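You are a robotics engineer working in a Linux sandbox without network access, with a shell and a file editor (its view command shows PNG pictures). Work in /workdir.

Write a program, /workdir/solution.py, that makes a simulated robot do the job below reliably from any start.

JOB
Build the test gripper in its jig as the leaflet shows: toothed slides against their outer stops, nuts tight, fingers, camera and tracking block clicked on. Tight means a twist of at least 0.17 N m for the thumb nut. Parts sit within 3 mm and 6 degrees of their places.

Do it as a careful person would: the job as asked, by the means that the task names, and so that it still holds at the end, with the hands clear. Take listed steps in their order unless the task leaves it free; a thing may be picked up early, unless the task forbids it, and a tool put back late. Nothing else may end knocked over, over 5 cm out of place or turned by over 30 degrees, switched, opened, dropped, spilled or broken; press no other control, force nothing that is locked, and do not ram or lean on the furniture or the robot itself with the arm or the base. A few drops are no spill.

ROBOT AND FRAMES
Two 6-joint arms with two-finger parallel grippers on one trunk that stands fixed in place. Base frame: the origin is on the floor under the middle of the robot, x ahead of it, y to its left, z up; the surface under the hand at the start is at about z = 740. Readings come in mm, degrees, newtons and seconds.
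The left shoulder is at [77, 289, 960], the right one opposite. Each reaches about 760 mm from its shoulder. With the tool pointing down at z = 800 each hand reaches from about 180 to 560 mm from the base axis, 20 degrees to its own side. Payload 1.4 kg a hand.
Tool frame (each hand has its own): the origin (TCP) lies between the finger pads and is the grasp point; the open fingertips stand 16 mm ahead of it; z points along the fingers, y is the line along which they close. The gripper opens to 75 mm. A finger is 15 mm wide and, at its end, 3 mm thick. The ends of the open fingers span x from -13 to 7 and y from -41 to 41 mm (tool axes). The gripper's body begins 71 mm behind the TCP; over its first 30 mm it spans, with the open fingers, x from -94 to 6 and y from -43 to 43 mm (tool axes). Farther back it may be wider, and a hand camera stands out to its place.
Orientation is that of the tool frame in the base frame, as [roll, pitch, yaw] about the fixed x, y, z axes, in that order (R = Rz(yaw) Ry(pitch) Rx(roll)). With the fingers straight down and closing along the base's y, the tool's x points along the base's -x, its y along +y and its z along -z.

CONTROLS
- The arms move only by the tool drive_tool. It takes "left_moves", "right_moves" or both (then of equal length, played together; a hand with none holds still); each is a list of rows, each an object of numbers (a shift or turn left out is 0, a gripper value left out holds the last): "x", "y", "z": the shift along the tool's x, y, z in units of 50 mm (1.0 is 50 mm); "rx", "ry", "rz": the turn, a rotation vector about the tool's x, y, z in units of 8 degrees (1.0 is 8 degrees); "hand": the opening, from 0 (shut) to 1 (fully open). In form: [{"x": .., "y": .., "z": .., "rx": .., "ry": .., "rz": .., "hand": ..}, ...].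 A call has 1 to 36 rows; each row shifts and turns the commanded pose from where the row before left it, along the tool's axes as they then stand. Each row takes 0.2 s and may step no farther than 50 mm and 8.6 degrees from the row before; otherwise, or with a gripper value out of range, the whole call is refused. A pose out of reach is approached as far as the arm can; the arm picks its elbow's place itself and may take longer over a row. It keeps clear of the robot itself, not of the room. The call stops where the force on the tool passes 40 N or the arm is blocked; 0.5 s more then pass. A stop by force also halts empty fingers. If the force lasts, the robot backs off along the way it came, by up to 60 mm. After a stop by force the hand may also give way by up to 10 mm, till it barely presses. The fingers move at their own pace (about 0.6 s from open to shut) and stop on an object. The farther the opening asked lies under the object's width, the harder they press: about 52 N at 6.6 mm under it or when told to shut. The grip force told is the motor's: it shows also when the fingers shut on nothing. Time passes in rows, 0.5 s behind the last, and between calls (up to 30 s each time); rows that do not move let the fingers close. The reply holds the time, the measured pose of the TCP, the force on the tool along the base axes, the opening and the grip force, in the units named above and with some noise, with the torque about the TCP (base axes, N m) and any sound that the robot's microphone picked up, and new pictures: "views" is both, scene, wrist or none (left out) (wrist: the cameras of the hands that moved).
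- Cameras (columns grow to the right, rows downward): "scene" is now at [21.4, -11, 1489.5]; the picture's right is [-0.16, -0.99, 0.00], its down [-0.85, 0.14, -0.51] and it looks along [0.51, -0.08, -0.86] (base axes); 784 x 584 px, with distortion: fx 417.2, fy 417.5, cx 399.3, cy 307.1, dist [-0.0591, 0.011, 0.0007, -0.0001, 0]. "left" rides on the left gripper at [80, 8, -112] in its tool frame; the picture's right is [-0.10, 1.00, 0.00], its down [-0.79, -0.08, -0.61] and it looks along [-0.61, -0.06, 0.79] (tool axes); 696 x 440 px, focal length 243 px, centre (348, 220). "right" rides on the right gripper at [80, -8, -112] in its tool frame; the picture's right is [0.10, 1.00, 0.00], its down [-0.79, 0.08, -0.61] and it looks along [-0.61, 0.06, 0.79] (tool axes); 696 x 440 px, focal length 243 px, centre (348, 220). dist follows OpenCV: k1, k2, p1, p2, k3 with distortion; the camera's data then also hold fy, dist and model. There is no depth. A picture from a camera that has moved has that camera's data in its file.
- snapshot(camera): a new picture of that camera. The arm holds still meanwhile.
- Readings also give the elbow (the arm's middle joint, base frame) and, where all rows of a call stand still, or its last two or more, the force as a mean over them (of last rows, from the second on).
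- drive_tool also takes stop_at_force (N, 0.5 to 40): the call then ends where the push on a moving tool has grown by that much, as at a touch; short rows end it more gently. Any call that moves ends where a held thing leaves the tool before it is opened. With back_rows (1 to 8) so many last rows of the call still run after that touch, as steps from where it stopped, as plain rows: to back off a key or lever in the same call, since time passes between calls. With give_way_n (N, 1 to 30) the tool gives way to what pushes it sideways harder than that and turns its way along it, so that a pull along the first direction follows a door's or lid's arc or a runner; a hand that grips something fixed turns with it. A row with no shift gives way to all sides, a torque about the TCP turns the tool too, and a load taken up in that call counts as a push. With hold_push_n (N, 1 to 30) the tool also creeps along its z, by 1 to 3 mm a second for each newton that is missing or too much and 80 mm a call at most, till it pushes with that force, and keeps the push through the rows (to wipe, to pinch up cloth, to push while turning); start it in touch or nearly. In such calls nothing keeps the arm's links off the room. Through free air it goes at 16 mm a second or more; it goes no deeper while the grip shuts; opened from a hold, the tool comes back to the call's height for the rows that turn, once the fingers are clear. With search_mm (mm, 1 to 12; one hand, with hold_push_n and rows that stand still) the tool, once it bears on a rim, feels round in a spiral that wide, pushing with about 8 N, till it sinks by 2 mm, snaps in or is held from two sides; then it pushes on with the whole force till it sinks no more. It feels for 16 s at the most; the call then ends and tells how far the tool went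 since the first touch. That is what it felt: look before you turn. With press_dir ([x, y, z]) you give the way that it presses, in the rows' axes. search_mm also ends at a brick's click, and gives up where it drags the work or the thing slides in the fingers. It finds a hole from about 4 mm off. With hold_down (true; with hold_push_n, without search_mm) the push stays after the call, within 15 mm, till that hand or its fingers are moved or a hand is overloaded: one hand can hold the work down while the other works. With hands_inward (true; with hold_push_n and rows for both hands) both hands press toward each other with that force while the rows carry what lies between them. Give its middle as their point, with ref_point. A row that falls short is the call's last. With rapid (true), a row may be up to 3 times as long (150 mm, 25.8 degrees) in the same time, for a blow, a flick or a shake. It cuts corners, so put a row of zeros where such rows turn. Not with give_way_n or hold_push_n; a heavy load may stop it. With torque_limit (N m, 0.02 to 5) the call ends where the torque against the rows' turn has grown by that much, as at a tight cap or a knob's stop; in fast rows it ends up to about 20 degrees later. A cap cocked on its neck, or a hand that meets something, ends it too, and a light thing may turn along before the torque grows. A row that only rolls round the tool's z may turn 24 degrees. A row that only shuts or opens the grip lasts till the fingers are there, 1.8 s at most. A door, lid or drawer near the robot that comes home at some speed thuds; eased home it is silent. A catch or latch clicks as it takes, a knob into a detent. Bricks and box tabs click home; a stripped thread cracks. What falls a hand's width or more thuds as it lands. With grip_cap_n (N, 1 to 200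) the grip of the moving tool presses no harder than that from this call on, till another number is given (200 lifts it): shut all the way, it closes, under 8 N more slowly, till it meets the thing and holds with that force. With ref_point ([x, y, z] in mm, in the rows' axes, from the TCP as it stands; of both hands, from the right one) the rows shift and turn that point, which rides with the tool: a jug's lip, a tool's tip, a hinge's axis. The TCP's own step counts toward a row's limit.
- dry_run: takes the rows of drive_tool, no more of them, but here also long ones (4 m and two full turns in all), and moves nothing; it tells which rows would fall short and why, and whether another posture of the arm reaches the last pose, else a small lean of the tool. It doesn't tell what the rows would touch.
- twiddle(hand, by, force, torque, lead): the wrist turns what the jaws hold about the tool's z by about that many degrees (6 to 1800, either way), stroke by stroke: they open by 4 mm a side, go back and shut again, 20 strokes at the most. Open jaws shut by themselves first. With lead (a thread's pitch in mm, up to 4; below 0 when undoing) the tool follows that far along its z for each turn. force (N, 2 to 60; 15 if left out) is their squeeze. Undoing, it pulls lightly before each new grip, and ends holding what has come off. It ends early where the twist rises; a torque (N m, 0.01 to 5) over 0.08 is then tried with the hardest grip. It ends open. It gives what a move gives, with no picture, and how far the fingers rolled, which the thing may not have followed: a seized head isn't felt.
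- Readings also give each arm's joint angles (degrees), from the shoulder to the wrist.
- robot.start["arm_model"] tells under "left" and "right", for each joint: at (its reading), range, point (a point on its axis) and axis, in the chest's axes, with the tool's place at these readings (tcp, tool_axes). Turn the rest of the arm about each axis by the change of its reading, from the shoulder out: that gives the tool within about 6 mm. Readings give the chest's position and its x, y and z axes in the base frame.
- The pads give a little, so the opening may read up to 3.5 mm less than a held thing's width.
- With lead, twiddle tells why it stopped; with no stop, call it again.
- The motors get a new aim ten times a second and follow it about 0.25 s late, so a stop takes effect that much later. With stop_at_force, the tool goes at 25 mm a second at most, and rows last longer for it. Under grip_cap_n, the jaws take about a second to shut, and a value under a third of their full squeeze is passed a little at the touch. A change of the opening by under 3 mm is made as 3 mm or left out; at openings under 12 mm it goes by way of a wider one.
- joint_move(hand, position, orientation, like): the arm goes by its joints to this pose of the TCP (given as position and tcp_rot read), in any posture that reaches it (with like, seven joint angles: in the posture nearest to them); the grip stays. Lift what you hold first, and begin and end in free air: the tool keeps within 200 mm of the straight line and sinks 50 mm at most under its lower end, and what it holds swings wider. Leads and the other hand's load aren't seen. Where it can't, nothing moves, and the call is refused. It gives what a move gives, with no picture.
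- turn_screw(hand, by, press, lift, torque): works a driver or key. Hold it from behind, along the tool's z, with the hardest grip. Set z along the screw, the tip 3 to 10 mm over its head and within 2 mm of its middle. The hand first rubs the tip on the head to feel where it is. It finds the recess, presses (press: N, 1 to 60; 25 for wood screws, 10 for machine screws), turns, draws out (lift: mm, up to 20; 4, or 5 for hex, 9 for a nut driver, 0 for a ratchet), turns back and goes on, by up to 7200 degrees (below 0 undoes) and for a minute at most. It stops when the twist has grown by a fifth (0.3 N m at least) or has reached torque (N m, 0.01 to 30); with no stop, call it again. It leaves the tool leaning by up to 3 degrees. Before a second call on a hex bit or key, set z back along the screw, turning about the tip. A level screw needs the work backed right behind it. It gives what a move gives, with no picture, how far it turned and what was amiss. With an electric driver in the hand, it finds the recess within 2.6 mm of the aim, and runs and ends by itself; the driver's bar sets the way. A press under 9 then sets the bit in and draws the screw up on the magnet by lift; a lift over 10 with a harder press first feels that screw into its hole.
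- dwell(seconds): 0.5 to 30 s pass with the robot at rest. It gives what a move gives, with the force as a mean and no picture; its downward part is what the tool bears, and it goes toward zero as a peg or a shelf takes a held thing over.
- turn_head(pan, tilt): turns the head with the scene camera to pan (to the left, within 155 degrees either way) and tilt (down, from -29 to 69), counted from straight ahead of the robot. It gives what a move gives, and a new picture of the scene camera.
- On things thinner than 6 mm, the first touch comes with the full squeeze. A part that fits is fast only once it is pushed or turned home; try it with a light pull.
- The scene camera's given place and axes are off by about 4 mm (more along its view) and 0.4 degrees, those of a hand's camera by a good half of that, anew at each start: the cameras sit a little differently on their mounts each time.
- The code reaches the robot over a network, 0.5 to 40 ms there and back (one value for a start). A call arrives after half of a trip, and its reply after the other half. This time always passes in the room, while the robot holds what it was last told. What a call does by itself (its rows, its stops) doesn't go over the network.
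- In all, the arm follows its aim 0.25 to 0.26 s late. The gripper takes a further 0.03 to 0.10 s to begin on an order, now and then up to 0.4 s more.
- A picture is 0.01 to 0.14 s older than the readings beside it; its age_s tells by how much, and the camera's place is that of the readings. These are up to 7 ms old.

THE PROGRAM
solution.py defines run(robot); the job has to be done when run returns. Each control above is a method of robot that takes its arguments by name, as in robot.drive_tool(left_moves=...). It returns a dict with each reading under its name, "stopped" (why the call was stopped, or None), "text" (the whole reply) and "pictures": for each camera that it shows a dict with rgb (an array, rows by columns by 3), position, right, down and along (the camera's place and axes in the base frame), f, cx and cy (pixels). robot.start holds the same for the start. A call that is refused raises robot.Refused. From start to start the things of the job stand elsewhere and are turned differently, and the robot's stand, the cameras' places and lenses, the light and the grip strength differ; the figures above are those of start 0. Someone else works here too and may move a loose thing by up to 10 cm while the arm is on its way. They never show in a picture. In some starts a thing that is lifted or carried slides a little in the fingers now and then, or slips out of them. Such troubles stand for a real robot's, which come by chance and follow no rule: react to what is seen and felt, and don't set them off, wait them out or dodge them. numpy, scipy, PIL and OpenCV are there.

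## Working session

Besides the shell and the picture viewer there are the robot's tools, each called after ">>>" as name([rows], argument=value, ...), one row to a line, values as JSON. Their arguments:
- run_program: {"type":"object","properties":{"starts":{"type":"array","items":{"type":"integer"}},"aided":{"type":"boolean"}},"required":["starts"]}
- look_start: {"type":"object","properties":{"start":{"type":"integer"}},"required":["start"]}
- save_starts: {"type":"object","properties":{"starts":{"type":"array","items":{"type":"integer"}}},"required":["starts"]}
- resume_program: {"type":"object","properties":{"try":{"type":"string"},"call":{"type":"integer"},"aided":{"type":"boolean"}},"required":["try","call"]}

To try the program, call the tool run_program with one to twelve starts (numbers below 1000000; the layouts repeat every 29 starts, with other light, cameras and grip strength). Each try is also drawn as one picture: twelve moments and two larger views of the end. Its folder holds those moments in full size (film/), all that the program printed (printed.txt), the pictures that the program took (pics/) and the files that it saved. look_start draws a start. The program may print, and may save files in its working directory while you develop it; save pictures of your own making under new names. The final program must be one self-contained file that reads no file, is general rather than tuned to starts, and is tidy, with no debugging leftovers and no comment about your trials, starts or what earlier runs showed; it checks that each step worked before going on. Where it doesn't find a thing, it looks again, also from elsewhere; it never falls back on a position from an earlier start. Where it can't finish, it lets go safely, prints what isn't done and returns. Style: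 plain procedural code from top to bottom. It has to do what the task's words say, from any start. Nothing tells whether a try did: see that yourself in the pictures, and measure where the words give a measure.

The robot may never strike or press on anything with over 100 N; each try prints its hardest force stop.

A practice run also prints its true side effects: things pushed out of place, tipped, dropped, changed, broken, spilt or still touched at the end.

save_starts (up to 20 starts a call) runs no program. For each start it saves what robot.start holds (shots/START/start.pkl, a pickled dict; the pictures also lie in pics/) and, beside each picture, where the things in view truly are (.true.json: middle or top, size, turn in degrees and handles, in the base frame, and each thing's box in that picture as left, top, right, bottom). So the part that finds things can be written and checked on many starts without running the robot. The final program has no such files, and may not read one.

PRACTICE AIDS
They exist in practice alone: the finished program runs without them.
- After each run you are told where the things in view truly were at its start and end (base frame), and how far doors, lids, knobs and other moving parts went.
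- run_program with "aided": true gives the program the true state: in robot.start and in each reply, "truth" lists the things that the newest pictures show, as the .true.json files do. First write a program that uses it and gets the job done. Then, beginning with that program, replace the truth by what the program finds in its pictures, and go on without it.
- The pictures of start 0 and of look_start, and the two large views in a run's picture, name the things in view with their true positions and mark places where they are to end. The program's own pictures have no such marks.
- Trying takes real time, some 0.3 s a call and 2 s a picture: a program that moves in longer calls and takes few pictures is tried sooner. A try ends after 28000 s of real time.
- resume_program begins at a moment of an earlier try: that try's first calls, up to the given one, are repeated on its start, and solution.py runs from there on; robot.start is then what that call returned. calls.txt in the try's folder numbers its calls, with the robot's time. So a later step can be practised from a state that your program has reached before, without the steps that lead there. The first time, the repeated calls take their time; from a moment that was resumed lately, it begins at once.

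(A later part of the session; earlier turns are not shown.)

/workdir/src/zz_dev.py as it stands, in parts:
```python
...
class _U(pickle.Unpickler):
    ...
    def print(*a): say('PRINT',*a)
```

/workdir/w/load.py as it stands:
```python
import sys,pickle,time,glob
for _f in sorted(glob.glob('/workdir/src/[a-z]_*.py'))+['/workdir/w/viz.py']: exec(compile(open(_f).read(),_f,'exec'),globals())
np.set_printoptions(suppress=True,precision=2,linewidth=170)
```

```bash
cd /workdir; cat src/m_job.py
```

```text
# ---------------------------------------------------------------------------
# The job: each step is tried until it is seen to be done
# ---------------------------------------------------------------------------

ATTEMPTS = 7
MISHAPS = (Trouble, ValueError, ArithmeticError, QhullError, cv2.error)  # an odd picture may also upset a fit
AWKWARD = 45.0  # the cost of a slanted grasp from which on the part is rather raked


def back_off(hand):
    """Draws a hand out of wherever it is; returns the part that it still holds."""
    if ARMS[hand]["opening"] < 1.5:
        forget(held_by(hand))
    thing = held_by(hand)
    if not thing and ARMS[hand]["squeeze"] > 10:
        set_jaws(hand, ARMS[hand]["opening"] + 12)
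    tool = place_of(hand)
    if room_at(hand, ARMS[hand]["q"], surroundings(hand), None, 20.0) < 15:
        path = straight(hand, tool, shift(z=45) @ tool if thing else standoff(tool))
        drive(hand, np.clip(path, JOINT_LOW, JOINT_HIGH), NEAR)
    return thing


def put_aside(thing):
    """Stands a held part on a free spot of the table, firmly if the hand can, or else as it hangs."""
    hand, around = thing["parent"], surroundings(thing["parent"])
    opening, hanging = min(WIDE_OPEN, ARMS[hand]["opening"] + 14), DOWN @ thing["pose"]
    lowest = min(apply(hanging, thing["shape"]["hull"])[:, 2].min(), apply(DOWN, HAND_CORNERS)[:, 2].min())
    hanging = shift(*-hanging[:2, 3], 4 - lowest) @ hanging
    for rests in (steady_poses(thing["kind"]), resting_poses(thing["kind"]), [hanging]):
        places = np.array([shift(*spot, TABLE) @ rz(yaw) @ rest for spot in free_spots(thing, 3)
                           for rest in rests for yaw in range(0, 360, 15)])
        tools = tool_for(thing, places)
        for i in np.argsort(angle_between(tools[:, :3, 2], -UP)):
            q = readings_for(hand, np.array([shift(z=3) @ tools[i], standoff(tools[i])]))
            if (joint_room(q).min() > 5 and trunk_room(hand, q).min() > 10
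                    and room_at(hand, q[0], around, opening, 2.0) > 1):
                return set_down(thing, places[i], opening)
    raise Trouble(f"no place was found to set the {thing['kind']} down")


def clear_hands():
    """Brings both hands empty to their parking places."""
    for hand in HANDS:
        thing = back_off(hand)
        if thing:
            put_aside(thing)
            lose(thing)
    for hand in HANDS:
        park(hand)


def keep_trying(action, *arguments):
    """Does something, with cleared hands anew after each trouble."""
    for attempt in range(ATTEMPTS):
        try:
            if attempt:
                clear_hands()
            return action(attempt, *arguments)
        except MISHAPS as trouble:
            say('' if isinstance(trouble,Trouble) else traceback.format_exc())
            print(f"Trouble: {trouble}.")
    raise Trouble("too many tries have failed")


def survey(attempt):
    """Finds the workplace, from another angle with each attempt."""
    call("turn_head", pan=(0, 7, -7)[attempt % 3], tilt=57 - 2 * (attempt // 3))
    find_workplace()
    for hand in HANDS:
        calibrate(hand)
    take_stock()
    if not things_of("card"):
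        find_card()
    report()


def is_at_seat(thing, step):
    return length((middle_of(thing) - apply(seat_of(step), thing["shape"]["centre"]))[:2]) < 20


def loose_parts(step):
    """The parts that may serve for a step; one that is already at the seat or on the work comes before all others."""
    parts = [thing for thing in things_of(step["kind"]) if is_loose(thing)]
    return [thing for thing in parts if is_at_seat(thing, step)] or list(filter(is_on_work, parts)) or parts


def search_seat(step, attempt):
    """Looks at a seat and notes the part that stands in or over it, if there is one."""
    kind, seat = step["kind"], seat_of(step)
    for thing in loose_parts(step):
        if is_at_seat(thing, step):
            forget(thing)
    place = apply(seat, KINDS[kind]["shape"]["centre"])
    hand = hand_for(place)
    view = go_and_look(hand, place, sight_cost(bearing(hand, place) + (0, 45, -45)[attempt % 3], 42))
    fits = [fit_guess(view, kind, shift(z=z) @ seat, [2.5, 2.5, 2.5, 4, 4, 5])
            for z in np.arange(0, step["entry"] + 5, 4)]
    best = max(filter(None, fits), key=lambda fit: fit["merit"], default=None)
    say('  search seat',best and (best['met'],colour_fill(view, kind, best["place"]),to_twist(inverse(seat)@best['place'])))
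    if best and best["met"] > 0.55 and ("faint" in KINDS[kind] or colour_fill(view, kind, best["place"])[0] > 0.6):
        thing = add_thing(kind, best["place"], [2, 2, 2, 3, 3, 3])
        if not measure(view, thing):
            forget(thing)


def find_parts(step, attempt):
    """Brings the knowledge of the table up to date and returns the parts that may serve for a step. A part that keeps
    giving trouble may lie in an odd way, so it is then sought as a fallen one."""
    take_stock()
    if attempt in (3, 5) and step["kind"] in WORLD["handled"]:
        for thing in loose_parts(step):
            forget(thing)
    if attempt and step["on"] != "housing":
        find_slide(step["label"].split()[0], attempt)
    if step["label"] in WORLD["tried"]:
        search_seat(step, attempt)
    if surplus(step["kind"]) < 0 and step["kind"] in WORLD["handled"]:
        find_fallen(step["kind"], attempt)
    if not loose_parts(step) and step["kind"] == "card":
        find_card()
    if not loose_parts(step):
        doubtful = [thing for thing in THINGS if surplus(thing["kind"]) > 0 or attempt == 3 and thing["kind"] != "card"]
        for thing in doubtful:
            lose(thing)
        take_stock(3 + attempt)
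    if not loose_parts(step):
        raise Trouble(f"the {step['label']} was not found")
    return loose_parts(step)


def plan_fetch(thing, step, shunned):
    """The next carry on a part's way. A block that lies may have its marker anywhere, so it is first stood up."""
    if thing["kind"] == "pinion":
        find_bore(thing)
    seats = list(shift(z=step["drop"]) @ seat_of(step, alike(step["kind"])))
    lift = max(LIFT, step["entry"] + 15 if is_at_seat(thing, step) else 0)
    plan = not thing.get("unread") and plan_grasp(thing, lift, seats, step["entry"] + 25 - step["drop"], shunned)
    if plan:
        return dict(plan, fits=plan["seat"] is not None)
    return plan_topple(thing, lift, shunned) or plan_slanted_grasp(thing, lift, shunned)


def draw_nearer(step):
    """Rakes a part that is hard to grip to where there is more room and reach; returns whether it could."""
    for thing in loose_parts(step):
        nearer = hand_for(middle_of(thing))
        for hand in (nearer, OTHER[nearer]):
            plan = plan_rake(thing, hand)
            if plan:
                say('RAKE',thing['kind'],middle_of(thing),hand,plan[1],readings_for(hand,place_of(thing)@plan[0]))
                rake(thing, hand, *plan)
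                take_stock(3)
                return True
    return False


def fetch(step, shunned):
    """Picks up a part for a step in a way that lets it be fitted; returns it with the plan."""
    for _ in range(7):
        plans = [plan for plan in [plan_fetch(thing, step, shunned) for thing in loose_parts(step)] if plan]
        if all(plan["to"] is None and plan["cost"] > AWKWARD for plan in plans) and draw_nearer(step):
            continue
        if not plans:
            raise Trouble(f"no way was found to take the {step['label']}")
        plan = min(plans, key=lambda plan: (plan["to"] is None, plan["cost"]))
        thing = plan["thing"]
        say(step['label'],brief(plan))
        pick(thing, plan, shunned)
        if plan.get("fits"):
            return thing, plan
        if plan["to"] is None:
            put_aside(thing)
        else:
            set_down(thing, plan["to"], plan["release"])
            say('  set down',thing['seen'],to_twist(inverse(plan['to'])@place_of(thing)))
        if not thing["seen"] or plan["seat"] is not None:
            lose(thing)
            take_stock(3)
    raise Trouble(f"the {step['label']} could not be brought into a fit hold")


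def is_seated(thing, step, height=2.2):
    """Only a slide can be down and yet aside of its seat, so the others are allowed what a picture may err by."""
    miss, aside = miss_of(thing, step), 2.2 if step["kind"] == "slide" else 3.5
    say('  seated?',thing['seen'],miss)
    return length(miss[:2]) < aside and -5 < miss[2] < height and length(miss[3:]) < 4


def do_step(attempt, step, shunned):
    """Fits a step's part, unless it is seen to be in its seat already, and checks it."""
    if step["label"] in WORLD["built"]:
        return
    thing = find_parts(step, attempt)[0]
    if step["snaps"] or not is_seated(thing, step, step["entry"] - 0.5 if step["kind"] == "nut" else 2.2):
        thing, plan = fetch(step, shunned)
        WORLD["tried"].add(step["label"])
        shunned.append(plan["tool"])
        if step["snaps"]:
            return snap_on(thing, step, plan)
        put_in(thing, step, plan)
        if not thing["seen"]:
            raise Trouble(f"the {step['label']} is not seen in its seat")
    if step["kind"] == "nut":
        screw_down(thing, step)
    if not is_seated(thing, step):
        raise Trouble(f"the {step['label']} does not sit right")
    build_on(thing, step)


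def draw_out(attempt, hand):
    """Sees whether the finger on a hand's side wears its tip and its slide stands at the outer stop; if not, the tip
    is put on again and the slide is drawn out by the finger."""
    do_step(attempt, step_named(hand + " fingertip"), [])
    step, slide, finger = step_named(hand + " slide"), WORLD["built"][hand + " slide"], WORLD["built"][hand + " finger"]
    outward = place_of(slide)[:3, 0]
    for force in (4, 6, None):
        park(OTHER[hand])
        loosen(slide, place_of(slide), [1.5 + 2 * attempt, 0, 0, 0, 0, 0])
        go_and_look(hand, middle_of(finger), sight_cost((0, 25, -25)[attempt % 3], 35))
        say('  slide',finger['seen'],miss_of(slide,step))
        if WORLD["built"][hand + " fingertip"]["seen"] is False:
            forget(WORLD["built"].pop(hand + " fingertip"))
            raise Trouble(f"the {hand} fingertip is not seen on its finger")
        if finger["seen"] and miss_of(slide, step)[0] > (-1 if force == 4 else -1.5):
            return
        if not finger["seen"] or not force:
            raise Trouble(f"the {step['label']} is not seen at its outer stop")
        plan = plan_grasp(finger, 0, [place_of(finger)], 0, [])
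        if not plan:
            raise Trouble(f"no way was found to draw the {step['label']} out")
        say(step['label'],brief(plan))
        reach_for(finger, plan)
        set_jaws(plan["hand"], 0)
        aims = [loaded(plan["hand"], aimed_at(plan["hand"]), place_of(slide)[:3, 3], share * (force * outward - 2 * UP))
                for share in (1, 1, 1, 1, 0.2)]
        move(plan["hand"], aims, NEAR)
        let_go(plan["hand"], plan["opening"])


def run(robot):
    begin(robot)
    try:
        for hand in HANDS:
            move(hand, [raised(hand, ARMS[hand]["q"], 40), parked(hand)], TRAVEL)
        keep_trying(survey)
        for step in STEPS:
            checkpoint(f"s{STEPS.index(step)}")
            keep_trying(do_step, step, [])
            print(f"The {step['label']} is in place.")
            if step["label"] == "near thumb nut":
                keep_trying(retighten)
        checkpoint("s15")
        for hand in HANDS:
            keep_trying(draw_out, hand)
        print("The gripper is built.")
    except Trouble as trouble:
        missing = [step["label"] for step in STEPS if step["label"] not in WORLD["built"]]
        print(f"Stopped, as {trouble}. Not done: {', '.join(missing + ['the last check of the slides'])}.")
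    with contextlib.suppress(Trouble):
        keep_trying(lambda attempt: clear_hands())
```

```bash
cd /workdir; python3 w/v.py 77_290000 tcp 60 805 808 812 814 821 825 2>&1 | tail -3
```

```text
(no output)
```

View /workdir/w/a.png

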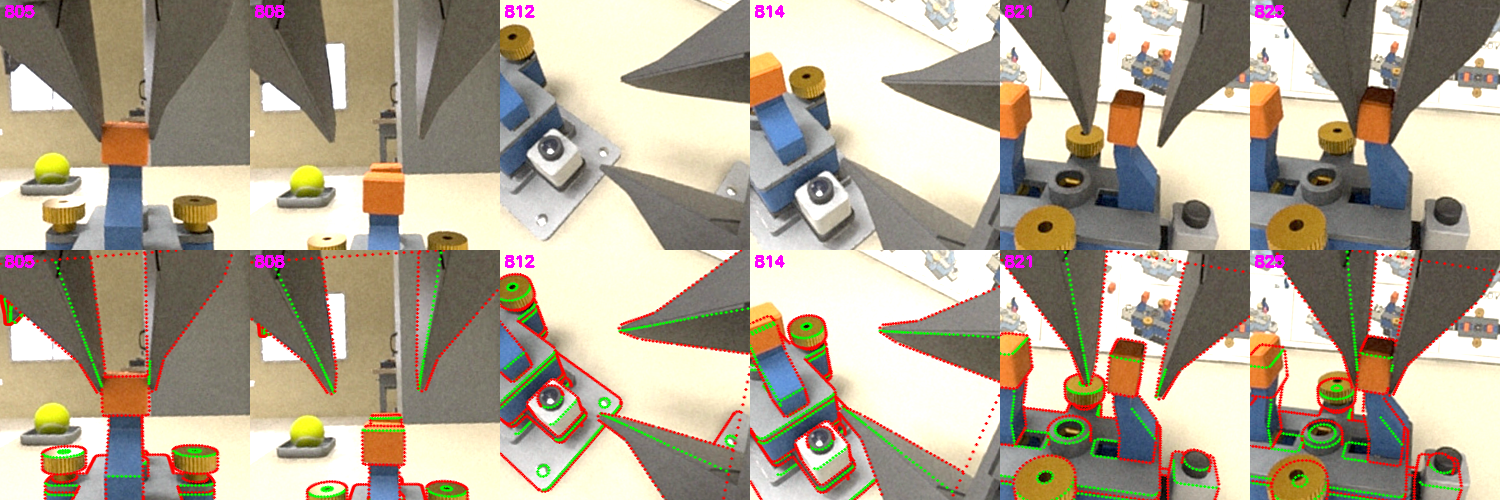

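```bash
cd /workdir; grep -n -B3 -A45 "^STEPS" src/*.py | cut -c1-200; grep -h "pulled" runs/0[6-7]*/out.txt | awk '{print $NF}' | sort -n | tr '\n' ' '; echo; grep "pulled" runs/0[5-7]*/out.txt | cut -c1-100
```

```text
src/c_kit.py-208-    return dict(label=label, kind=kind, on=on, seat=seat, entry=entry, free=free, drop=drop, snaps=snaps)
src/c_kit.py-209-
src/c_kit.py-210-
src/c_kit.py:211:STEPS = [
src/c_kit.py-212-    leaflet_step("servo", "servo", "housing", shift(0, 0, 11), 23, drop=10),
src/c_kit.py-213-    leaflet_step("driver card", "card", "housing", shift(-26.3, 0, 10), 24, drop=5),
src/c_kit.py-214-    leaflet_step("guide deck", "deck", "housing", shift(0, 0, 34.8), 37),
src/c_kit.py-215-    leaflet_step("pinion", "pinion", "housing", shift(0, 0, 51), 12, drop=3),
src/c_kit.py-216-    leaflet_step("left slide", "slide", "housing", rz(180) @ shift(38.3, 0, 51.3), 8, drop=2),
src/c_kit.py-217-    leaflet_step("right slide", "slide", "housing", shift(38.3, 0, 51.3), 8, drop=2),
src/c_kit.py-218-    leaflet_step("cover", "cover", "housing", shift(0, 0, 59.8), 12.2),
src/c_kit.py-219-    leaflet_step("far thumb nut", "nut", "housing", shift(0, 38, 64), 8, free=6),
src/c_kit.py-220-    leaflet_step("near thumb nut", "nut", "housing", shift(0, -38, 64), 8, free=6),
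src/c_kit.py-221-    leaflet_step("tracking block", "block", "housing", shift(-70, 0, 34), 10, free=4, snaps=True),
src/c_kit.py-222-    leaflet_step("wrist camera", "camera", "housing", shift(70, 0, 34), 10, free=4, snaps=True),
src/c_kit.py-223-    leaflet_step("left finger", "finger", "left slide", shift(0, 0, 13.4), 12, free=4, snaps=True),
src/c_kit.py-224-    leaflet_step("right finger", "finger", "right slide", shift(0, 0, 13.4), 12, free=4, snaps=True),
src/c_kit.py-225-    leaflet_step("left fingertip", "tip", "left finger", shift(-9, 0, 38.6), 16),
src/c_kit.py-226-    leaflet_step("right fingertip", "tip", "right finger", shift(-9, 0, 38.6), 16),
src/c_kit.py-227-]
src/c_kit.py-228-
src/c_kit.py-229-
src/c_kit.py-230-def step_named(label):
src/c_kit.py-231-    return next(step for step in STEPS if step["label"] == label)
src/c_kit.py-232-
src/c_kit.py-233-
src/c_kit.py-234-def alike(kind):
src/c_kit.py-235-    """The turns about its z after which a part looks and fits the same."""
src/c_kit.py-236-    return rz(np.arange(KINDS[kind]["turns"]) * 360 / KINDS[kind]["turns"])
src/c_kit.py-237-
src/c_kit.py-238-
src/c_kit.py-239-def rights_itself(kind, up, slope):
src/c_kit.py-240-    """Whether a part that lies with this side up has its weight raised by any tilt of this slope."""
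src/c_kit.py-241-    body = KINDS[kind]["shape"]
src/c_kit.py-242-    heights = apply(turn_onto(up, UP), body["hull"] - body["balance"]) @ np.vstack([UP, unit(ring(slope, 1, 16))]).T
src/c_kit.py-243-    return heights.min(0).argmax() == 0
src/c_kit.py-244-
src/c_kit.py-245-
src/c_kit.py-246-def standing(kind, T):
src/c_kit.py-247-    """A part turned as at a pose, with its middle over the origin and its lowest point level with it."""
src/c_kit.py-248-    body = KINDS[kind]["shape"]
src/c_kit.py-249-    return shift(*-apply(T, body["centre"])[:2], -apply(T, body["hull"])[:, 2].min()) @ T
src/c_kit.py-250-
src/c_kit.py-251-
src/c_kit.py-252-def resting_poses(kind):
src/c_kit.py-253-    """The ways in which a part can lie on a level top, upright first."""
src/c_kit.py-254-    if "rests" not in KINDS[kind]:
src/c_kit.py-255-        body, ups = KINDS[kind]["shape"], [UP]
src/c_kit.py-256-        faces = ConvexHull(body["hull"] - body["balance"]).equations
3.630292725050026 6.698562563671544 12.098268572983443 15.564176562163993 
runs/064_start125/out.txt:[86 t292 r230]   pulled 12.098268572983443
runs/065_start126/out.txt:[131 t358 r228]   pulled 15.564176562163993
runs/077_start290000/out.txt:[823 t1490 r1158]   pulled 6.698562563671544
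runs/077_start348002/out.txt:[758 t1459 r1216]   pulled 3.630292725050026
```

```bash
cd /workdir; grep -E "does not sit right|not seen in its seat|does not go in" runs/0[5-7]*/printed.txt | grep -v -E "runs/05[67]|runs/06[2-8]" | cut -c1-140
```

```text
runs/070_start148/printed.txt:Trouble: the servo is not seen in its seat.
runs/070_start152/printed.txt:Trouble: the left finger does not go in.
runs/070_start153/printed.txt:Trouble: the right fingertip does not go in.
runs/074_start290020/printed.txt:Trouble: the wrist camera does not go in.
runs/074_start870026/printed.txt:Trouble: the right fingertip does not go in.
```

```bash
cd /workdir; python3 - <<'E'
import glob,re
rows=[]
for f in sorted(glob.glob('runs/0[5-7]*/out.txt')):
    run=f.split('/')[1]
    if run[:3] in('056','057','059','062','063','064','065','066','067','068','071','072','073','075','076'):continue
    L=open(f).read().split('\n')
    cur=None
    for l in L:
        if 'fingertip plan' in l and ' seat ' in l:
            cur=[run,re.search(r'w (\S+)',l).group(1),re.search(r'lean (\S+)',l).group(1),[]];rows.append(cur)
        elif ' plan ' in l or 'CHECKPOINT' in l: cur=None
        elif cur is not None:
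            m=re.search(r'(pushed \d+|dip|nudged \S+|seated\? \w+) \[([^\]]*)\]',l)
            if m:
                v=[float(x) for x in m.group(2).split()]
                cur[3].append('%s:%.1f'%(m.group(1).replace('pushed ','p').replace('nudged ','n').replace('seated? True','S').replace('seated? ','S'),v[2]))
            if 'Trouble' in l: cur[3].append(l.split('Trouble')[1])
import collections
print(len(rows))
print(collections.Counter((r[1],[x.split(':')[0] for x in r[3] if x[0]=='p'][-1:] and [x.split(':')[0] for x in r[3] if x[0]=='p'][-1]) if any(x[0]=='p' for x in r[3]) else (r[1],None) for r in rows))
for r in rows:
    s=' '.join(r[3])
    S=[float(x.split(':')[1]) for x in r[3] if x.startswith('S:')]
    if 'p8' in s or ': ' in s or s.count('dip')>1 or (S and S[0]>1.3): print(r[0],r[1],r[2],s[:260])
E
```

```text
191
Counter({('14', 'p0'): 108, ('22', 'p0'): 42, ('22', 'p6'): 15, ('14', 'p6'): 15, ('14', None): 6, ('22', None): 3, ('22', 'p8'): 1, ('22', 'p10'): 1})
050_start10 22 50 dip:14.1 dip:14.1 dip:14.8 dip:13.9 p0:-0.1 S:-0.1
050_start11 22 40 dip:14.7 dip:15.0 p0:0.1 S:-0.2
050_start20 14 30 dip:17.3 dip:8.9 p0:0.6 S:-0.2
050_start23 22 30 dip:14.6 dip:14.5 dip:14.4 p0:1.9 p6:0.4 S:-0.0
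050_start24 14 40 dip:14.9 dip:14.2 p0:0.4 S:-0.2
050_start24 22 50 dip:14.9 dip:16.3 dip:15.8 dip:16.3 dip:16.3 dip:16.4 dip:15.1 dip:16.4 dip:16.4 dip:16.4 dip:16.6 dip:16.5 : the right fingertip does not go in. SNone:-101.9
050_start26 14 20 dip:17.7 dip:16.9 p0:3.8 p6:2.4 S:1.4
053_start29 22 50 dip:14.4 dip:14.1 p0:-0.4 S:0.2
053_start34 22 50 dip:15.3 dip:14.4 dip:14.4 p0:0.1 S:0.2
053_start41 14 50 dip:16.9 dip:16.9 dip:16.9 dip:16.8 dip:16.9 dip:16.9 dip:15.7 p0:1.0 S:0.5
053_start57 22 50 dip:15.0 dip:13.9 p0:0.3 S:0.3
054_start54 14 50 dip:16.5 dip:15.8 dip:14.9 p0:1.3 S:0.3
055_start44 22 50 dip:14.6 p0:2.2 p6:0.0 S:0.0 : the left fingertip does not sit right. SNone:0.4 SNone:0.4
055_start45 22 30 dip:16.3 dip:16.0 dip:15.8 dip:16.6 dip:16.1 dip:16.6 dip:15.4 p0:1.7 p6:1.0 S:0.4
055_start46 22 40 dip:14.7 dip:16.0 p0:1.7 p6:0.7 S:0.1
055_start64 14 30 : the tip is not where it was. SNone:-103.3
055_start86 22 50 dip:14.8 dip:15.7 dip:15.1 p0:0.3 S:0.7
058_start49 14 40 dip:15.0 dip:14.4 p0:0.3 S:-0.3
058_start53 14 40 dip:18.9 dip:18.9 dip:18.6 dip:18.7 dip:18.7 dip:18.8 dip:18.8 dip:18.4 dip:18.7 dip:18.5 dip:18.6 dip:18.6 : the left fingertip does not go in. SNone:-102.7
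058_start53 22 50 dip:15.9 dip:14.7 dip:15.4 dip:15.9 dip:14.4 dip:16.3 dip:16.6 dip:16.2 dip:15.9 p0:1.5 p6:0.3 S:0.5
058_start55 22 30 dip:12.9 p0:12.4 p6:2.6 p8:0.0 S:-0.1
058_start58 22 50 dip:13.8 dip:14.5 dip:15.7 dip:14.0 dip:14.4 dip:15.6 dip:15.8 dip:15.7 dip:15.8 dip:15.5 dip:15.5 dip:15.3 : the left fingertip does not go in. SNone:-103.9
058_start58 22 50 dip:14.9 dip:14.2 dip:14.0 p0:-0.1 S:-0.2
058_start59 14 40 dip:15.6 dip:14.8 p0:0.4 S:0.2
058_start59 14 50 dip:15.9 dip:15.2 p0:0.2 S:0.0
058_start63 22 50 dip:15.5 dip:14.2 p0:-0.0 S:0.1
060_start92 14 30 dip:18.8 n1:18.8 dip:18.5 n1:18.1 dip:15.8 n1:5.6 p0:4.9 p6:0.1 S:-0.1
060_start93 14 30 : the tip is not where it was. SNone:-103.0
061_start102 22 50 dip:14.3 n1:-0.1 p0:-0.1 S:-0.2 : the left fingertip does not sit right. SNone:0.3 SNone:0.3
061_start103 14 30 dip:16.3 n1:16.1 dip:15.0 n1:1.0 p0:0.1 S:-0.2
061_start106 14 50 dip:15.7 n1:9.4 p0:8.6 p6:0.3 S:-0.1 : the left fingertip does not sit right. SNone:0.2
061_start106 22 60 dip:15.8 n1:16.1 dip:10.5 p0:0.5 S:-0.4
061_start106 14 50 dip:18.1 n1:18.2 dip:18.2 n1:18.1 dip:18.2 n1:18.0 dip:18.4 n1:18.0 dip:18.1 n1:18.0 dip:18.0 n1:18.0 dip:17.9 n1:18.0 dip:18.1 n1:17.9 dip:17.9 n1:17.8 dip:17.8 n1:17.9 dip:17.9 n1:17.9 dip:17.8 n1:17.7 : the right fingertip does not go in. SNone:-104.8
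061_start99 14 40 dip:16.9 n1:16.9 dip:16.7 n1:16.5 dip:15.6 n1:1.6 p0:0.3 S:0.1
069_start142 14 20 dip:19.0 n1:19.0 dip:19.0 n1:18.9 dip:18.9 n1:19.1 dip:18.8 n1:18.8 dip:18.9 n1:18.9 dip:18.9 n1:18.9 dip:18.9 n1:18.9 dip:18.6 n1:18.8 dip:18.7 n1:18.8 dip:18.8 n1:18.8 dip:18.9 n1:19.0 dip:18.8 n1:18.9 : the right fingertip does not go in. SNone:-104.4
069_start142 22 20 dip:15.4 n1:15.3 dip:14.6 n1:15.0 dip:14.4 n1:16.0 dip:13.4 n1:13.7 n1.8:-0.6 p0:-0.4 S:-0.6
069_start144 14 30 dip:15.9 n1:15.7 dip:14.2 n1:3.0 p0:0.7 S:-0.0
077_start290000 22 50 dip:24.2 n1:14.7 n1.8:14.7 dip:15.1 n1:13.3 n1.8:6.3 p0:5.7 p6:4.3 p8:3.3 p10:2.3 S:2.6 : the right fingertip does not sit right. SNone:4.0
077_start290000 14 30 dip:12.5 p0:8.0 p6:-3.9 : the right fingertip is not seen in its seat. : the right fingertip was not found. : the right fingertip was not found. : the right fingertip was not found. : the right fingertip was not found. : the right fingertip was not found.
077_start377003 22 30 : the right arm was stopped: stopped in row 14 (right hand): the held thing left the tool; the commanded pose is now the measured one. S:-97.2
077_start493006 14 20 : the tip is not where it was. SNone:-102.7
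077_start986028 22 50 dip:16.5 n1:16.5 dip:16.1 n1:1.3 p0:0.3 S:0.5
```

```bash
cd /workdir; awk -F'[][ ]' '{n=$2+0} n>=715 && n<=800' runs/077_start348002/out.txt | grep -v "look " | cut -c1-200 | head -60; grep -n "def plan_grasp" -A75 src/j_plan.py
```

```text
[719 t1327 r1031]   hover [0. 0.] [-0.18  0.98 15.48 -0.18 -0.2   0.12] [-0.15 -0.67  0.55 -0.23 -0.35 -0.32]
[721 t1330 r1033]   hover [0. 0.] [ 0.83 -0.16 15.93  0.19 -0.18  0.02] [-0.2  -0.58  0.32 -0.11 -0.5  -0.31]
[723 t1331 r1035]   dip [ 0.05 -1.69 10.45 -0.31  0.17 -0.43]
[725 t1334 r1041]   nudged 1 [-1.17 -1.29  1.39 -0.15  0.6  -0.63]
[727 t1336 r1043]   pushed 0 [-0.57 -2.56  0.91 -0.39  0.49 -0.67] [1.6 0.5 2.7]
[729 t1339 r1050]   pushed 6 [-0.65 -2.65  1.   -0.74  0.43 -0.73] [-2.4 -1.   1.8]
[731 t1342 r1055]   pushed 14 [-0.66 -2.59  1.06 -0.66  0.59 -0.68] [3.6 3.3 1.5]
[732 t1346 r1059]   TEXT None ['heard: snap']
[733 t1346 r1060]   pushed 18 [-1.05 -1.92  0.29 -0.48  0.37 -0.68] [-2.2 -1.5 -2.3]
[736 t1349 r1063] PRINT The left finger is in place.
[736 t1349 r1063] CHECKPOINT s12 call 736
[741 t1358 r1111]   fallen [ 636.53 -406.49  754.  ] [(0.19, 0.04, array([ 0.4, -0.7, -0.6])), (0.13, 0.03, array([-1. ,  0.2, -0. ])), (0.2, 0.03, array([-0.9, -0.1, -0.4])), (0.16, 0.02, array([1. ,
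[743 t1385 r1118]   fallen [ 636.53 -406.49  754.  ] [(0.33, 0.24, array([-0.9, -0. , -0.4])), (0.32, 0.22, array([-1. , -0.1, -0.3])), (0.25, 0.21, array([ 0.4, -0.8, -0.4])), (0.24, 0.21, array([ 0.
[745 t1389 r1152]   fallen [527.16 -51.87 832.  ] [(0.62, 0.88, array([-0.9, -0.3,  0.4])), (0.48, 0.72, array([-0. , -0.5,  0.9])), (0.45, 0.67, array([-0.7, -0.5,  0.5])), (0.46, 0.67, array([ 0.5, 
[747 t1413 r1158]   fallen [527.16 -51.87 832.  ] [(0.56, 1.29, array([-0. , -0.1,  1. ])), (0.31, 1.14, array([ 0.2, -0.4,  0.9])), (0.41, 1.1, array([-0.7, -0.6,  0.4])), (0.18, 1.08, array([-0.9, -
[749 t1418 r1160]   FOUND fallen? True [544.02 -48.59 831.99] 0.4642445079056886 [-0.02  0.03  1.  ]
[749 t1418 r1202] right finger plan right SLANT cost 12.3 w 16.0 34.0 None grip [0.  0.  8.5] tcp [ 8.16  0.07 18.46] lean 41 q [ 19.  54.  64.  43.  48. -73.]
[754 t1452 r1210]   at grasp: miss [-1.   -0.09 -1.25  0.11 -0.21 -0.1 ] lag [-0.06 -0.76  0.5  -0.37 -0.18  0.04]
[756 t1456 r1212]   at grasp: miss [-0.18  0.64 -0.54  0.19  0.01  0.14] lag [-0.05 -0.83  0.55 -0.32 -0.14  0.05]
[757 t1457 r1214]   width 14.3 16.0 56.1
[758 t1459 r1216]   pulled 3.630292725050026
[762 t1463 r1221] 
[762 t1463 r1221] PRINT Trouble: the finger is caught in the work.
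[771 t1482 r1260]   fallen [ 636.19 -407.31  754.  ] [(0.4, 0.24, array([ 0.9, -0.3,  0.4])), (0.35, 0.23, array([ 0.2, -0.7, -0.7])), (0.42, 0.23, array([-1. ,  0.1, -0.2])), (0.32, 0.22, array([-0.2
[773 t1509 r1267]   fallen [ 636.19 -407.31  754.  ] [(0.27, 0.39, array([ 0.1, -0.7, -0.7])), (0.12, 0.29, array([ 0.3, -1. , -0. ])), (0.13, 0.24, array([ 0.1, -0.9, -0.3])), (0.11, 0.22, array([-0.
[775 t1514 r1292]   fallen [558.87 -59.26 822.  ] [(0.57, 0.69, array([ 0.1, -0.5, -0.9])), (0.55, 0.65, array([ 0.1, -1. , -0.2])), (0.53, 0.65, array([ 0.2, -1. ,  0.2])), (0.55, 0.64, array([ 0.2, 
[777 t1538 r1297]   fallen [558.87 -59.26 822.  ] [(0.63, 1.26, array([-0.,  0.,  1.])), (0.48, 1.18, array([ 0.1, -1. ,  0.1])), (0.47, 1.18, array([ 0.1, -1. ,  0.1])), (0.38, 1.13, array([ 0.2, -1.
[779 t1540 r1299]   FOUND fallen? True [544.41 -48.77 831.77] 0.5893563710819023 [0.01 0.02 1.  ]
[783 t1548 r1303]   recognise [531. 357. 750.] 8104 [1 3] -> None 1.6
[785 t1551 r1307]   recognise [527. 354. 750.] 8184 [1 3] -> None 1.8
[788 t1559 r1310]   recognise [ 597. -364.  750.] 1034 [2] -> ('finger', array([-0.  ,  1.  ,  0.01])) 0.8
[788 t1559 r1311] right finger plan right regrasp cost 87.8 w 18.2 36.2 36.2 grip [0.  3.  8.5] tcp [-0.   15.64  2.3 ] lean 20 q [ 44.  34. 113.   8.  83. -14.]
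[793 t1570 r1317]   at grasp: miss [ 0.38  0.35 -0.1  -0.07 -0.58 -0.03] lag [-0.16 -0.57  0.34 -0.22 -0.51 -0.18]
[794 t1572 r1318]   width 17.3 18.2 56.1
[796 t1573 r1319]   in hand True [ 0.07  1.07  0.81  0.96 -0.2   0.07] [0.21 0.63 0.76 0.56 0.47 0.92]
118:def plan_grasp(thing, lift, seats, rise, shunned):
119-    """The next carry on a part's way to one of its seats; None if there is no way."""
120-    kind, data = thing["kind"], grasps(thing["kind"])
121-    count, around = len(data["tools"]), thing_shapes(thing) + WORLD["clutter"]
122-    for regrasping, narrow in ((False, False), (True, False), (True, True)):
123-        places = [(place_of(thing), lift)] + [(seat, rise) for seat in seats]
124-        for spot in free_spots(thing, 3) if regrasping else []:
125-            places += [(shift(*spot, TABLE) @ rz(yaw) @ rest, LIFT)
126-                       for rest in steady_poses(kind) for yaw in range(0, 360, 30)]
127-        goals = np.isin(np.arange(len(places)) - 1, range(len(seats)))
128-        costs = np.array([np.concatenate([stance_costs(hand, kind, *place) for hand in HANDS])
129-                          for place in places], np.float32)
130-        costs += np.tile(grasp_costs(kind, shunned), 2) / 2
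131-        costs[goals] *= 2
132-        openings = {}
133-
134-        def usable(place, hold):
135-            hand, i = HANDS[hold // count], hold % count
136-            if not grasp_fits(kind, i):
137-                costs[:, i::count] = np.inf
138-                return False
139-            if (place, hold) not in openings:
140-                openings[place, hold] = stance_opening(hand, kind, i, *places[place], around,
141-                                                       narrow and bool(goals[place]))
142-            return openings[place, hold] and shuts_freely(thing, i, places[place][0], openings[place, hold])
143-
144-        chain = cheapest_chain(costs, goals, usable)
145-        if chain:
146-            hold, _, end = chain[0]
147-            i, cost = hold % count, costs[0, hold] + costs[end, hold]
148-            if regrasping or cost < REGRASP_COST + 10:
149-                return dict(thing=thing, hand=HANDS[hold // count], tool=data["tools"][i], grip=data["grips"][i],
150-                            width=data["widths"][i], opening=openings[0, hold], release=openings[end, hold], lift=lift,
151-                            to=places[end][0], seat=end - 1 if goals[end] else None,
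152-                            cost=cost + REGRASP_COST * len(chain))
153-    return None
154-
155-
156-def plan_topple(thing, lift, shunned):
157-    """A carry after which a part comes to rest more nearly upright, if need be by tipping over; None if none does."""
158-    kind, start = thing["kind"], place_of(thing)
159-    rests = [rest for rest in sorted(resting_poses(kind), key=lambda rest: -rest[2, 2])
160-             if angle_between(rest[:3, 2], UP) < angle_between(start[:3, 2], UP) - 30]
161-    if rests and plan_grasp(thing, lift, [start], lift, shunned):
162-        for rest, tilt, spot in itertools.product(rests, (0, 25, 45, 65), free_spots(thing, 1)):
163-            ends = [shift(*spot, TABLE) @ rz(yaw) @ T
164-                    for T in tipped_poses(kind, rest, tilt) for yaw in range(0, 360, 30)]
165-            plan = ends and plan_grasp(thing, lift, ends, LIFT, shunned)
166-            if plan:
167-                return plan
168-    return None
169-
170-
171-def plan_slanted_grasp(thing, lift, shunned):
172-    """A grasp that only serves to bring a part out of an awkward place; None if there is none."""
173-    kind, data = thing["kind"], grasps(thing["kind"])
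174-    grips, around = place_of(thing) @ data["grips"], thing_shapes() + WORLD["clutter"]
175-    pivots = rz(heading(grips[:, :3, 1]))
176-    pivots[:, :, 3] = grips[:, :, 3]
177-    slants = list(itertools.product(range(-36, 37, 12), range(-24, 25, 12), (0, 5), (0, 2.5, 5)))
178-    poses = np.array([shift(z=up) @ pivots @ rz(yaw) @ ry(tilt) @ rx(pitch) @ inverse(pivots) @ place_of(thing)
179-                      for yaw, tilt, pitch, up in slants])
180-    costs = np.array([[stance_costs(hand, kind, T, lift) for hand in HANDS] for T in poses])
181-    for row, T, (yaw, tilt, _, up) in zip(costs, poses, slants):
182-        row += grasp_costs(kind, shunned, inverse(place_of(thing)) @ T) + (yaw / 8) ** 2 + (tilt / 5) ** 2 + 2 * up
183-    ranking = zip(*np.unravel_index(np.argsort(costs, None)[:np.isfinite(costs).sum()], costs.shape))
184-    for slant, side, i in itertools.islice((choice for choice in ranking if grasp_fits(kind, choice[2])), 10000):
185-        opening = stance_opening(HANDS[side], kind, i, poses[slant, i], lift, around)
186-        if opening and shuts_freely(thing, i, poses[slant, i], opening):
187-            tool = inverse(place_of(thing)) @ poses[slant, i] @ data["tools"][i]
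188-            return dict(thing=thing, hand=HANDS[side], tool=tool, grip=data["grips"][i], width=data["widths"][i],
189-                        opening=opening, lift=lift, to=None, seat=None, cost=costs[slant, side, i])
190-    return None
191-
192-
193-def plan_rake(thing, hand):
```

```bash
cd /workdir; grep -n "def is_new" -B2 -A120 src/i_look.py | head -220
```

```text
(no output)
```

```bash
cd /workdir; awk -F'[][ ]' '{n=$2+0} n>=731 && n<=790' runs/077_start348002/out.txt | cut -c1-220 | head -70; python3 w/v.py 77_348002 finger 60 736 745 747 749 756 779 2>&1 | tail -3; cat runs/077_start348002/printed.txt
```

```text
[731 t1342 r1055]   look right hous57 jig67 rack71 deck68 cove73 slid70 fing81 came73 bloc72 nut85 nut85 
[731 t1342 r1055]   pushed 14 [-0.66 -2.59  1.06 -0.66  0.59 -0.68] [3.6 3.3 1.5]
[732 t1346 r1059]   TEXT None ['heard: snap']
[733 t1346 r1060]   look right hous56 jig67 rack63 deck68 cove73 slid70 fing77 came75 bloc71 nut85 nut83 
[733 t1346 r1060]   pushed 18 [-1.05 -1.92  0.29 -0.48  0.37 -0.68] [-2.2 -1.5 -2.3]
[736 t1349 r1063]   look right hous59 jig66 rack67 deck68 cove74 slid70 fing78 came79 bloc77 nut88 nut84 
[736 t1349 r1063] PRINT The left finger is in place.
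[736 t1349 r1063] CHECKPOINT s12 call 736
[738 t1354 r1065]   look scene  
[739 t1354 r1067]   look scene  
[741 t1358 r1068]   look right rack47 
[741 t1358 r1111]   fallen [ 636.53 -406.49  754.  ] [(0.19, 0.04, array([ 0.4, -0.7, -0.6])), (0.13, 0.03, array([-1. ,  0.2, -0. ])), (0.2, 0.03, array([-0.9, -0.1, -0.4])), (0.16, 0.02, array([1. , 0.1, 0.1]))]
[743 t1385 r1116]   look right rack56 
[743 t1385 r1118]   fallen [ 636.53 -406.49  754.  ] [(0.33, 0.24, array([-0.9, -0. , -0.4])), (0.32, 0.22, array([-1. , -0.1, -0.3])), (0.25, 0.21, array([ 0.4, -0.8, -0.4])), (0.24, 0.21, array([ 0.5, -0.7, -0.6]))]
[745 t1389 r1120]   look right hous61 jig72 deck72 cove74 slid73 fing78 came66 bloc83 tip90 nut78 nut87 
[745 t1389 r1152]   fallen [527.16 -51.87 832.  ] [(0.62, 0.88, array([-0.9, -0.3,  0.4])), (0.48, 0.72, array([-0. , -0.5,  0.9])), (0.45, 0.67, array([-0.7, -0.5,  0.5])), (0.46, 0.67, array([ 0.5,  0.2, -0.9]))]
[747 t1413 r1157]   look right hous77 jig56 deck67 cove72 slid70 fing73 came90 bloc59 tip91 nut80 nut86 
[747 t1413 r1158]   fallen [527.16 -51.87 832.  ] [(0.56, 1.29, array([-0. , -0.1,  1. ])), (0.31, 1.14, array([ 0.2, -0.4,  0.9])), (0.41, 1.1, array([-0.7, -0.6,  0.4])), (0.18, 1.08, array([-0.9, -0.3,  0.3]))]
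[749 t1418 r1160]   look right hous66 jig67 deck74 cove71 slid71 fing75 fing46 came79 bloc92 nut81 nut87 
[749 t1418 r1160]   FOUND fallen? True [544.02 -48.59 831.99] 0.4642445079056886 [-0.02  0.03  1.  ]
[749 t1418 r1202] right finger plan right SLANT cost 12.3 w 16.0 34.0 None grip [0.  0.  8.5] tcp [ 8.16  0.07 18.46] lean 41 q [ 19.  54.  64.  43.  48. -73.]
[752 t1449 r1208]   look right hous81 jig50 deck74 cove77 slid52 fing63 fing57 came69 bloc69 tip89 nut84 nut88 
[754 t1452 r1210]   look right hous67 jig65 deck78 cove72 slid56 fing77 fing59 came56 bloc75 tip80 nut80 nut84 
[754 t1452 r1210]   at grasp: miss [-1.   -0.09 -1.25  0.11 -0.21 -0.1 ] lag [-0.06 -0.76  0.5  -0.37 -0.18  0.04]
[756 t1456 r1212]   look right hous69 jig63 deck78 cove72 slid54 fing71 fing54 came61 bloc77 tip83 nut79 nut83 
[756 t1456 r1212]   at grasp: miss [-0.18  0.64 -0.54  0.19  0.01  0.14] lag [-0.05 -0.83  0.55 -0.32 -0.14  0.05]
[757 t1457 r1214]   width 14.3 16.0 56.1
[758 t1459 r1216]   pulled 3.630292725050026
[762 t1463 r1221]   look right fing72 tip78 came73 slid50 nut87 cove76 nut86 deck75 hous75 fing78 jig58 bloc73 [7.81, 8.82] 
[762 t1463 r1221] 
[762 t1463 r1221] PRINT Trouble: the finger is caught in the work.
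[765 t1470 r1224]   look scene  
[767 t1473 r1226]   look right tip89 tip88 came83 slid69 nut89 cove78 nut84 fing82 deck71 hous68 rack47 jig70 [9.15, 9.16] 
[769 t1477 r1228]   look scene  
[771 t1482 r1230]   look right rack54 
[771 t1482 r1260]   fallen [ 636.19 -407.31  754.  ] [(0.4, 0.24, array([ 0.9, -0.3,  0.4])), (0.35, 0.23, array([ 0.2, -0.7, -0.7])), (0.42, 0.23, array([-1. ,  0.1, -0.2])), (0.32, 0.22, array([-0.2,  0.9,  0.3]))]
[773 t1509 r1265]   look right rack?39 [0.39, 0.39] 
[773 t1509 r1267]   fallen [ 636.19 -407.31  754.  ] [(0.27, 0.39, array([ 0.1, -0.7, -0.7])), (0.12, 0.29, array([ 0.3, -1. , -0. ])), (0.13, 0.24, array([ 0.1, -0.9, -0.3])), (0.11, 0.22, array([-0.2,  0.9,  0.2]))]
[775 t1514 r1268]   look right hous68 jig55 deck60 cove73 slid69 fing72 came75 bloc71 tip93 nut90 nut85 
[775 t1514 r1292]   fallen [558.87 -59.26 822.  ] [(0.57, 0.69, array([ 0.1, -0.5, -0.9])), (0.55, 0.65, array([ 0.1, -1. , -0.2])), (0.53, 0.65, array([ 0.2, -1. ,  0.2])), (0.55, 0.64, array([ 0.2, -1. ,  0.2]))]
[777 t1538 r1296]   look right hous65 jig68 deck77 cove75 slid56 fing82 came79 bloc74 tip90 nut79 nut85 
[777 t1538 r1297]   fallen [558.87 -59.26 822.  ] [(0.63, 1.26, array([-0.,  0.,  1.])), (0.48, 1.18, array([ 0.1, -1. ,  0.1])), (0.47, 1.18, array([ 0.1, -1. ,  0.1])), (0.38, 1.13, array([ 0.2, -1. , -0.1]))]
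[779 t1540 r1299]   look right hous59 jig75 deck74 cove74 slid70 fing81 fing59 came71 bloc76 tip89 tip91 nut80 nut86 
[779 t1540 r1299]   FOUND fallen? True [544.41 -48.77 831.77] 0.5893563710819023 [0.01 0.02 1.  ]
[781 t1544 r1300]   look scene  
[783 t1548 r1302]   look left  
[783 t1548 r1303]   recognise [531. 357. 750.] 8104 [1 3] -> None 1.6
[785 t1551 r1305]   look left  
[785 t1551 r1307]   recognise [527. 354. 750.] 8184 [1 3] -> None 1.8
[788 t1559 r1309]   look right rack?41 [0.41, 0.41] 
[788 t1559 r1310]   recognise [ 597. -364.  750.] 1034 [2] -> ('finger', array([-0.  ,  1.  ,  0.01])) 0.8
[788 t1559 r1311] right finger plan right regrasp cost 87.8 w 18.2 36.2 36.2 grip [0.  3.  8.5] tcp [-0.   15.64  2.3 ] lean 20 q [ 44.  34. 113.   8.  83. -14.]
```

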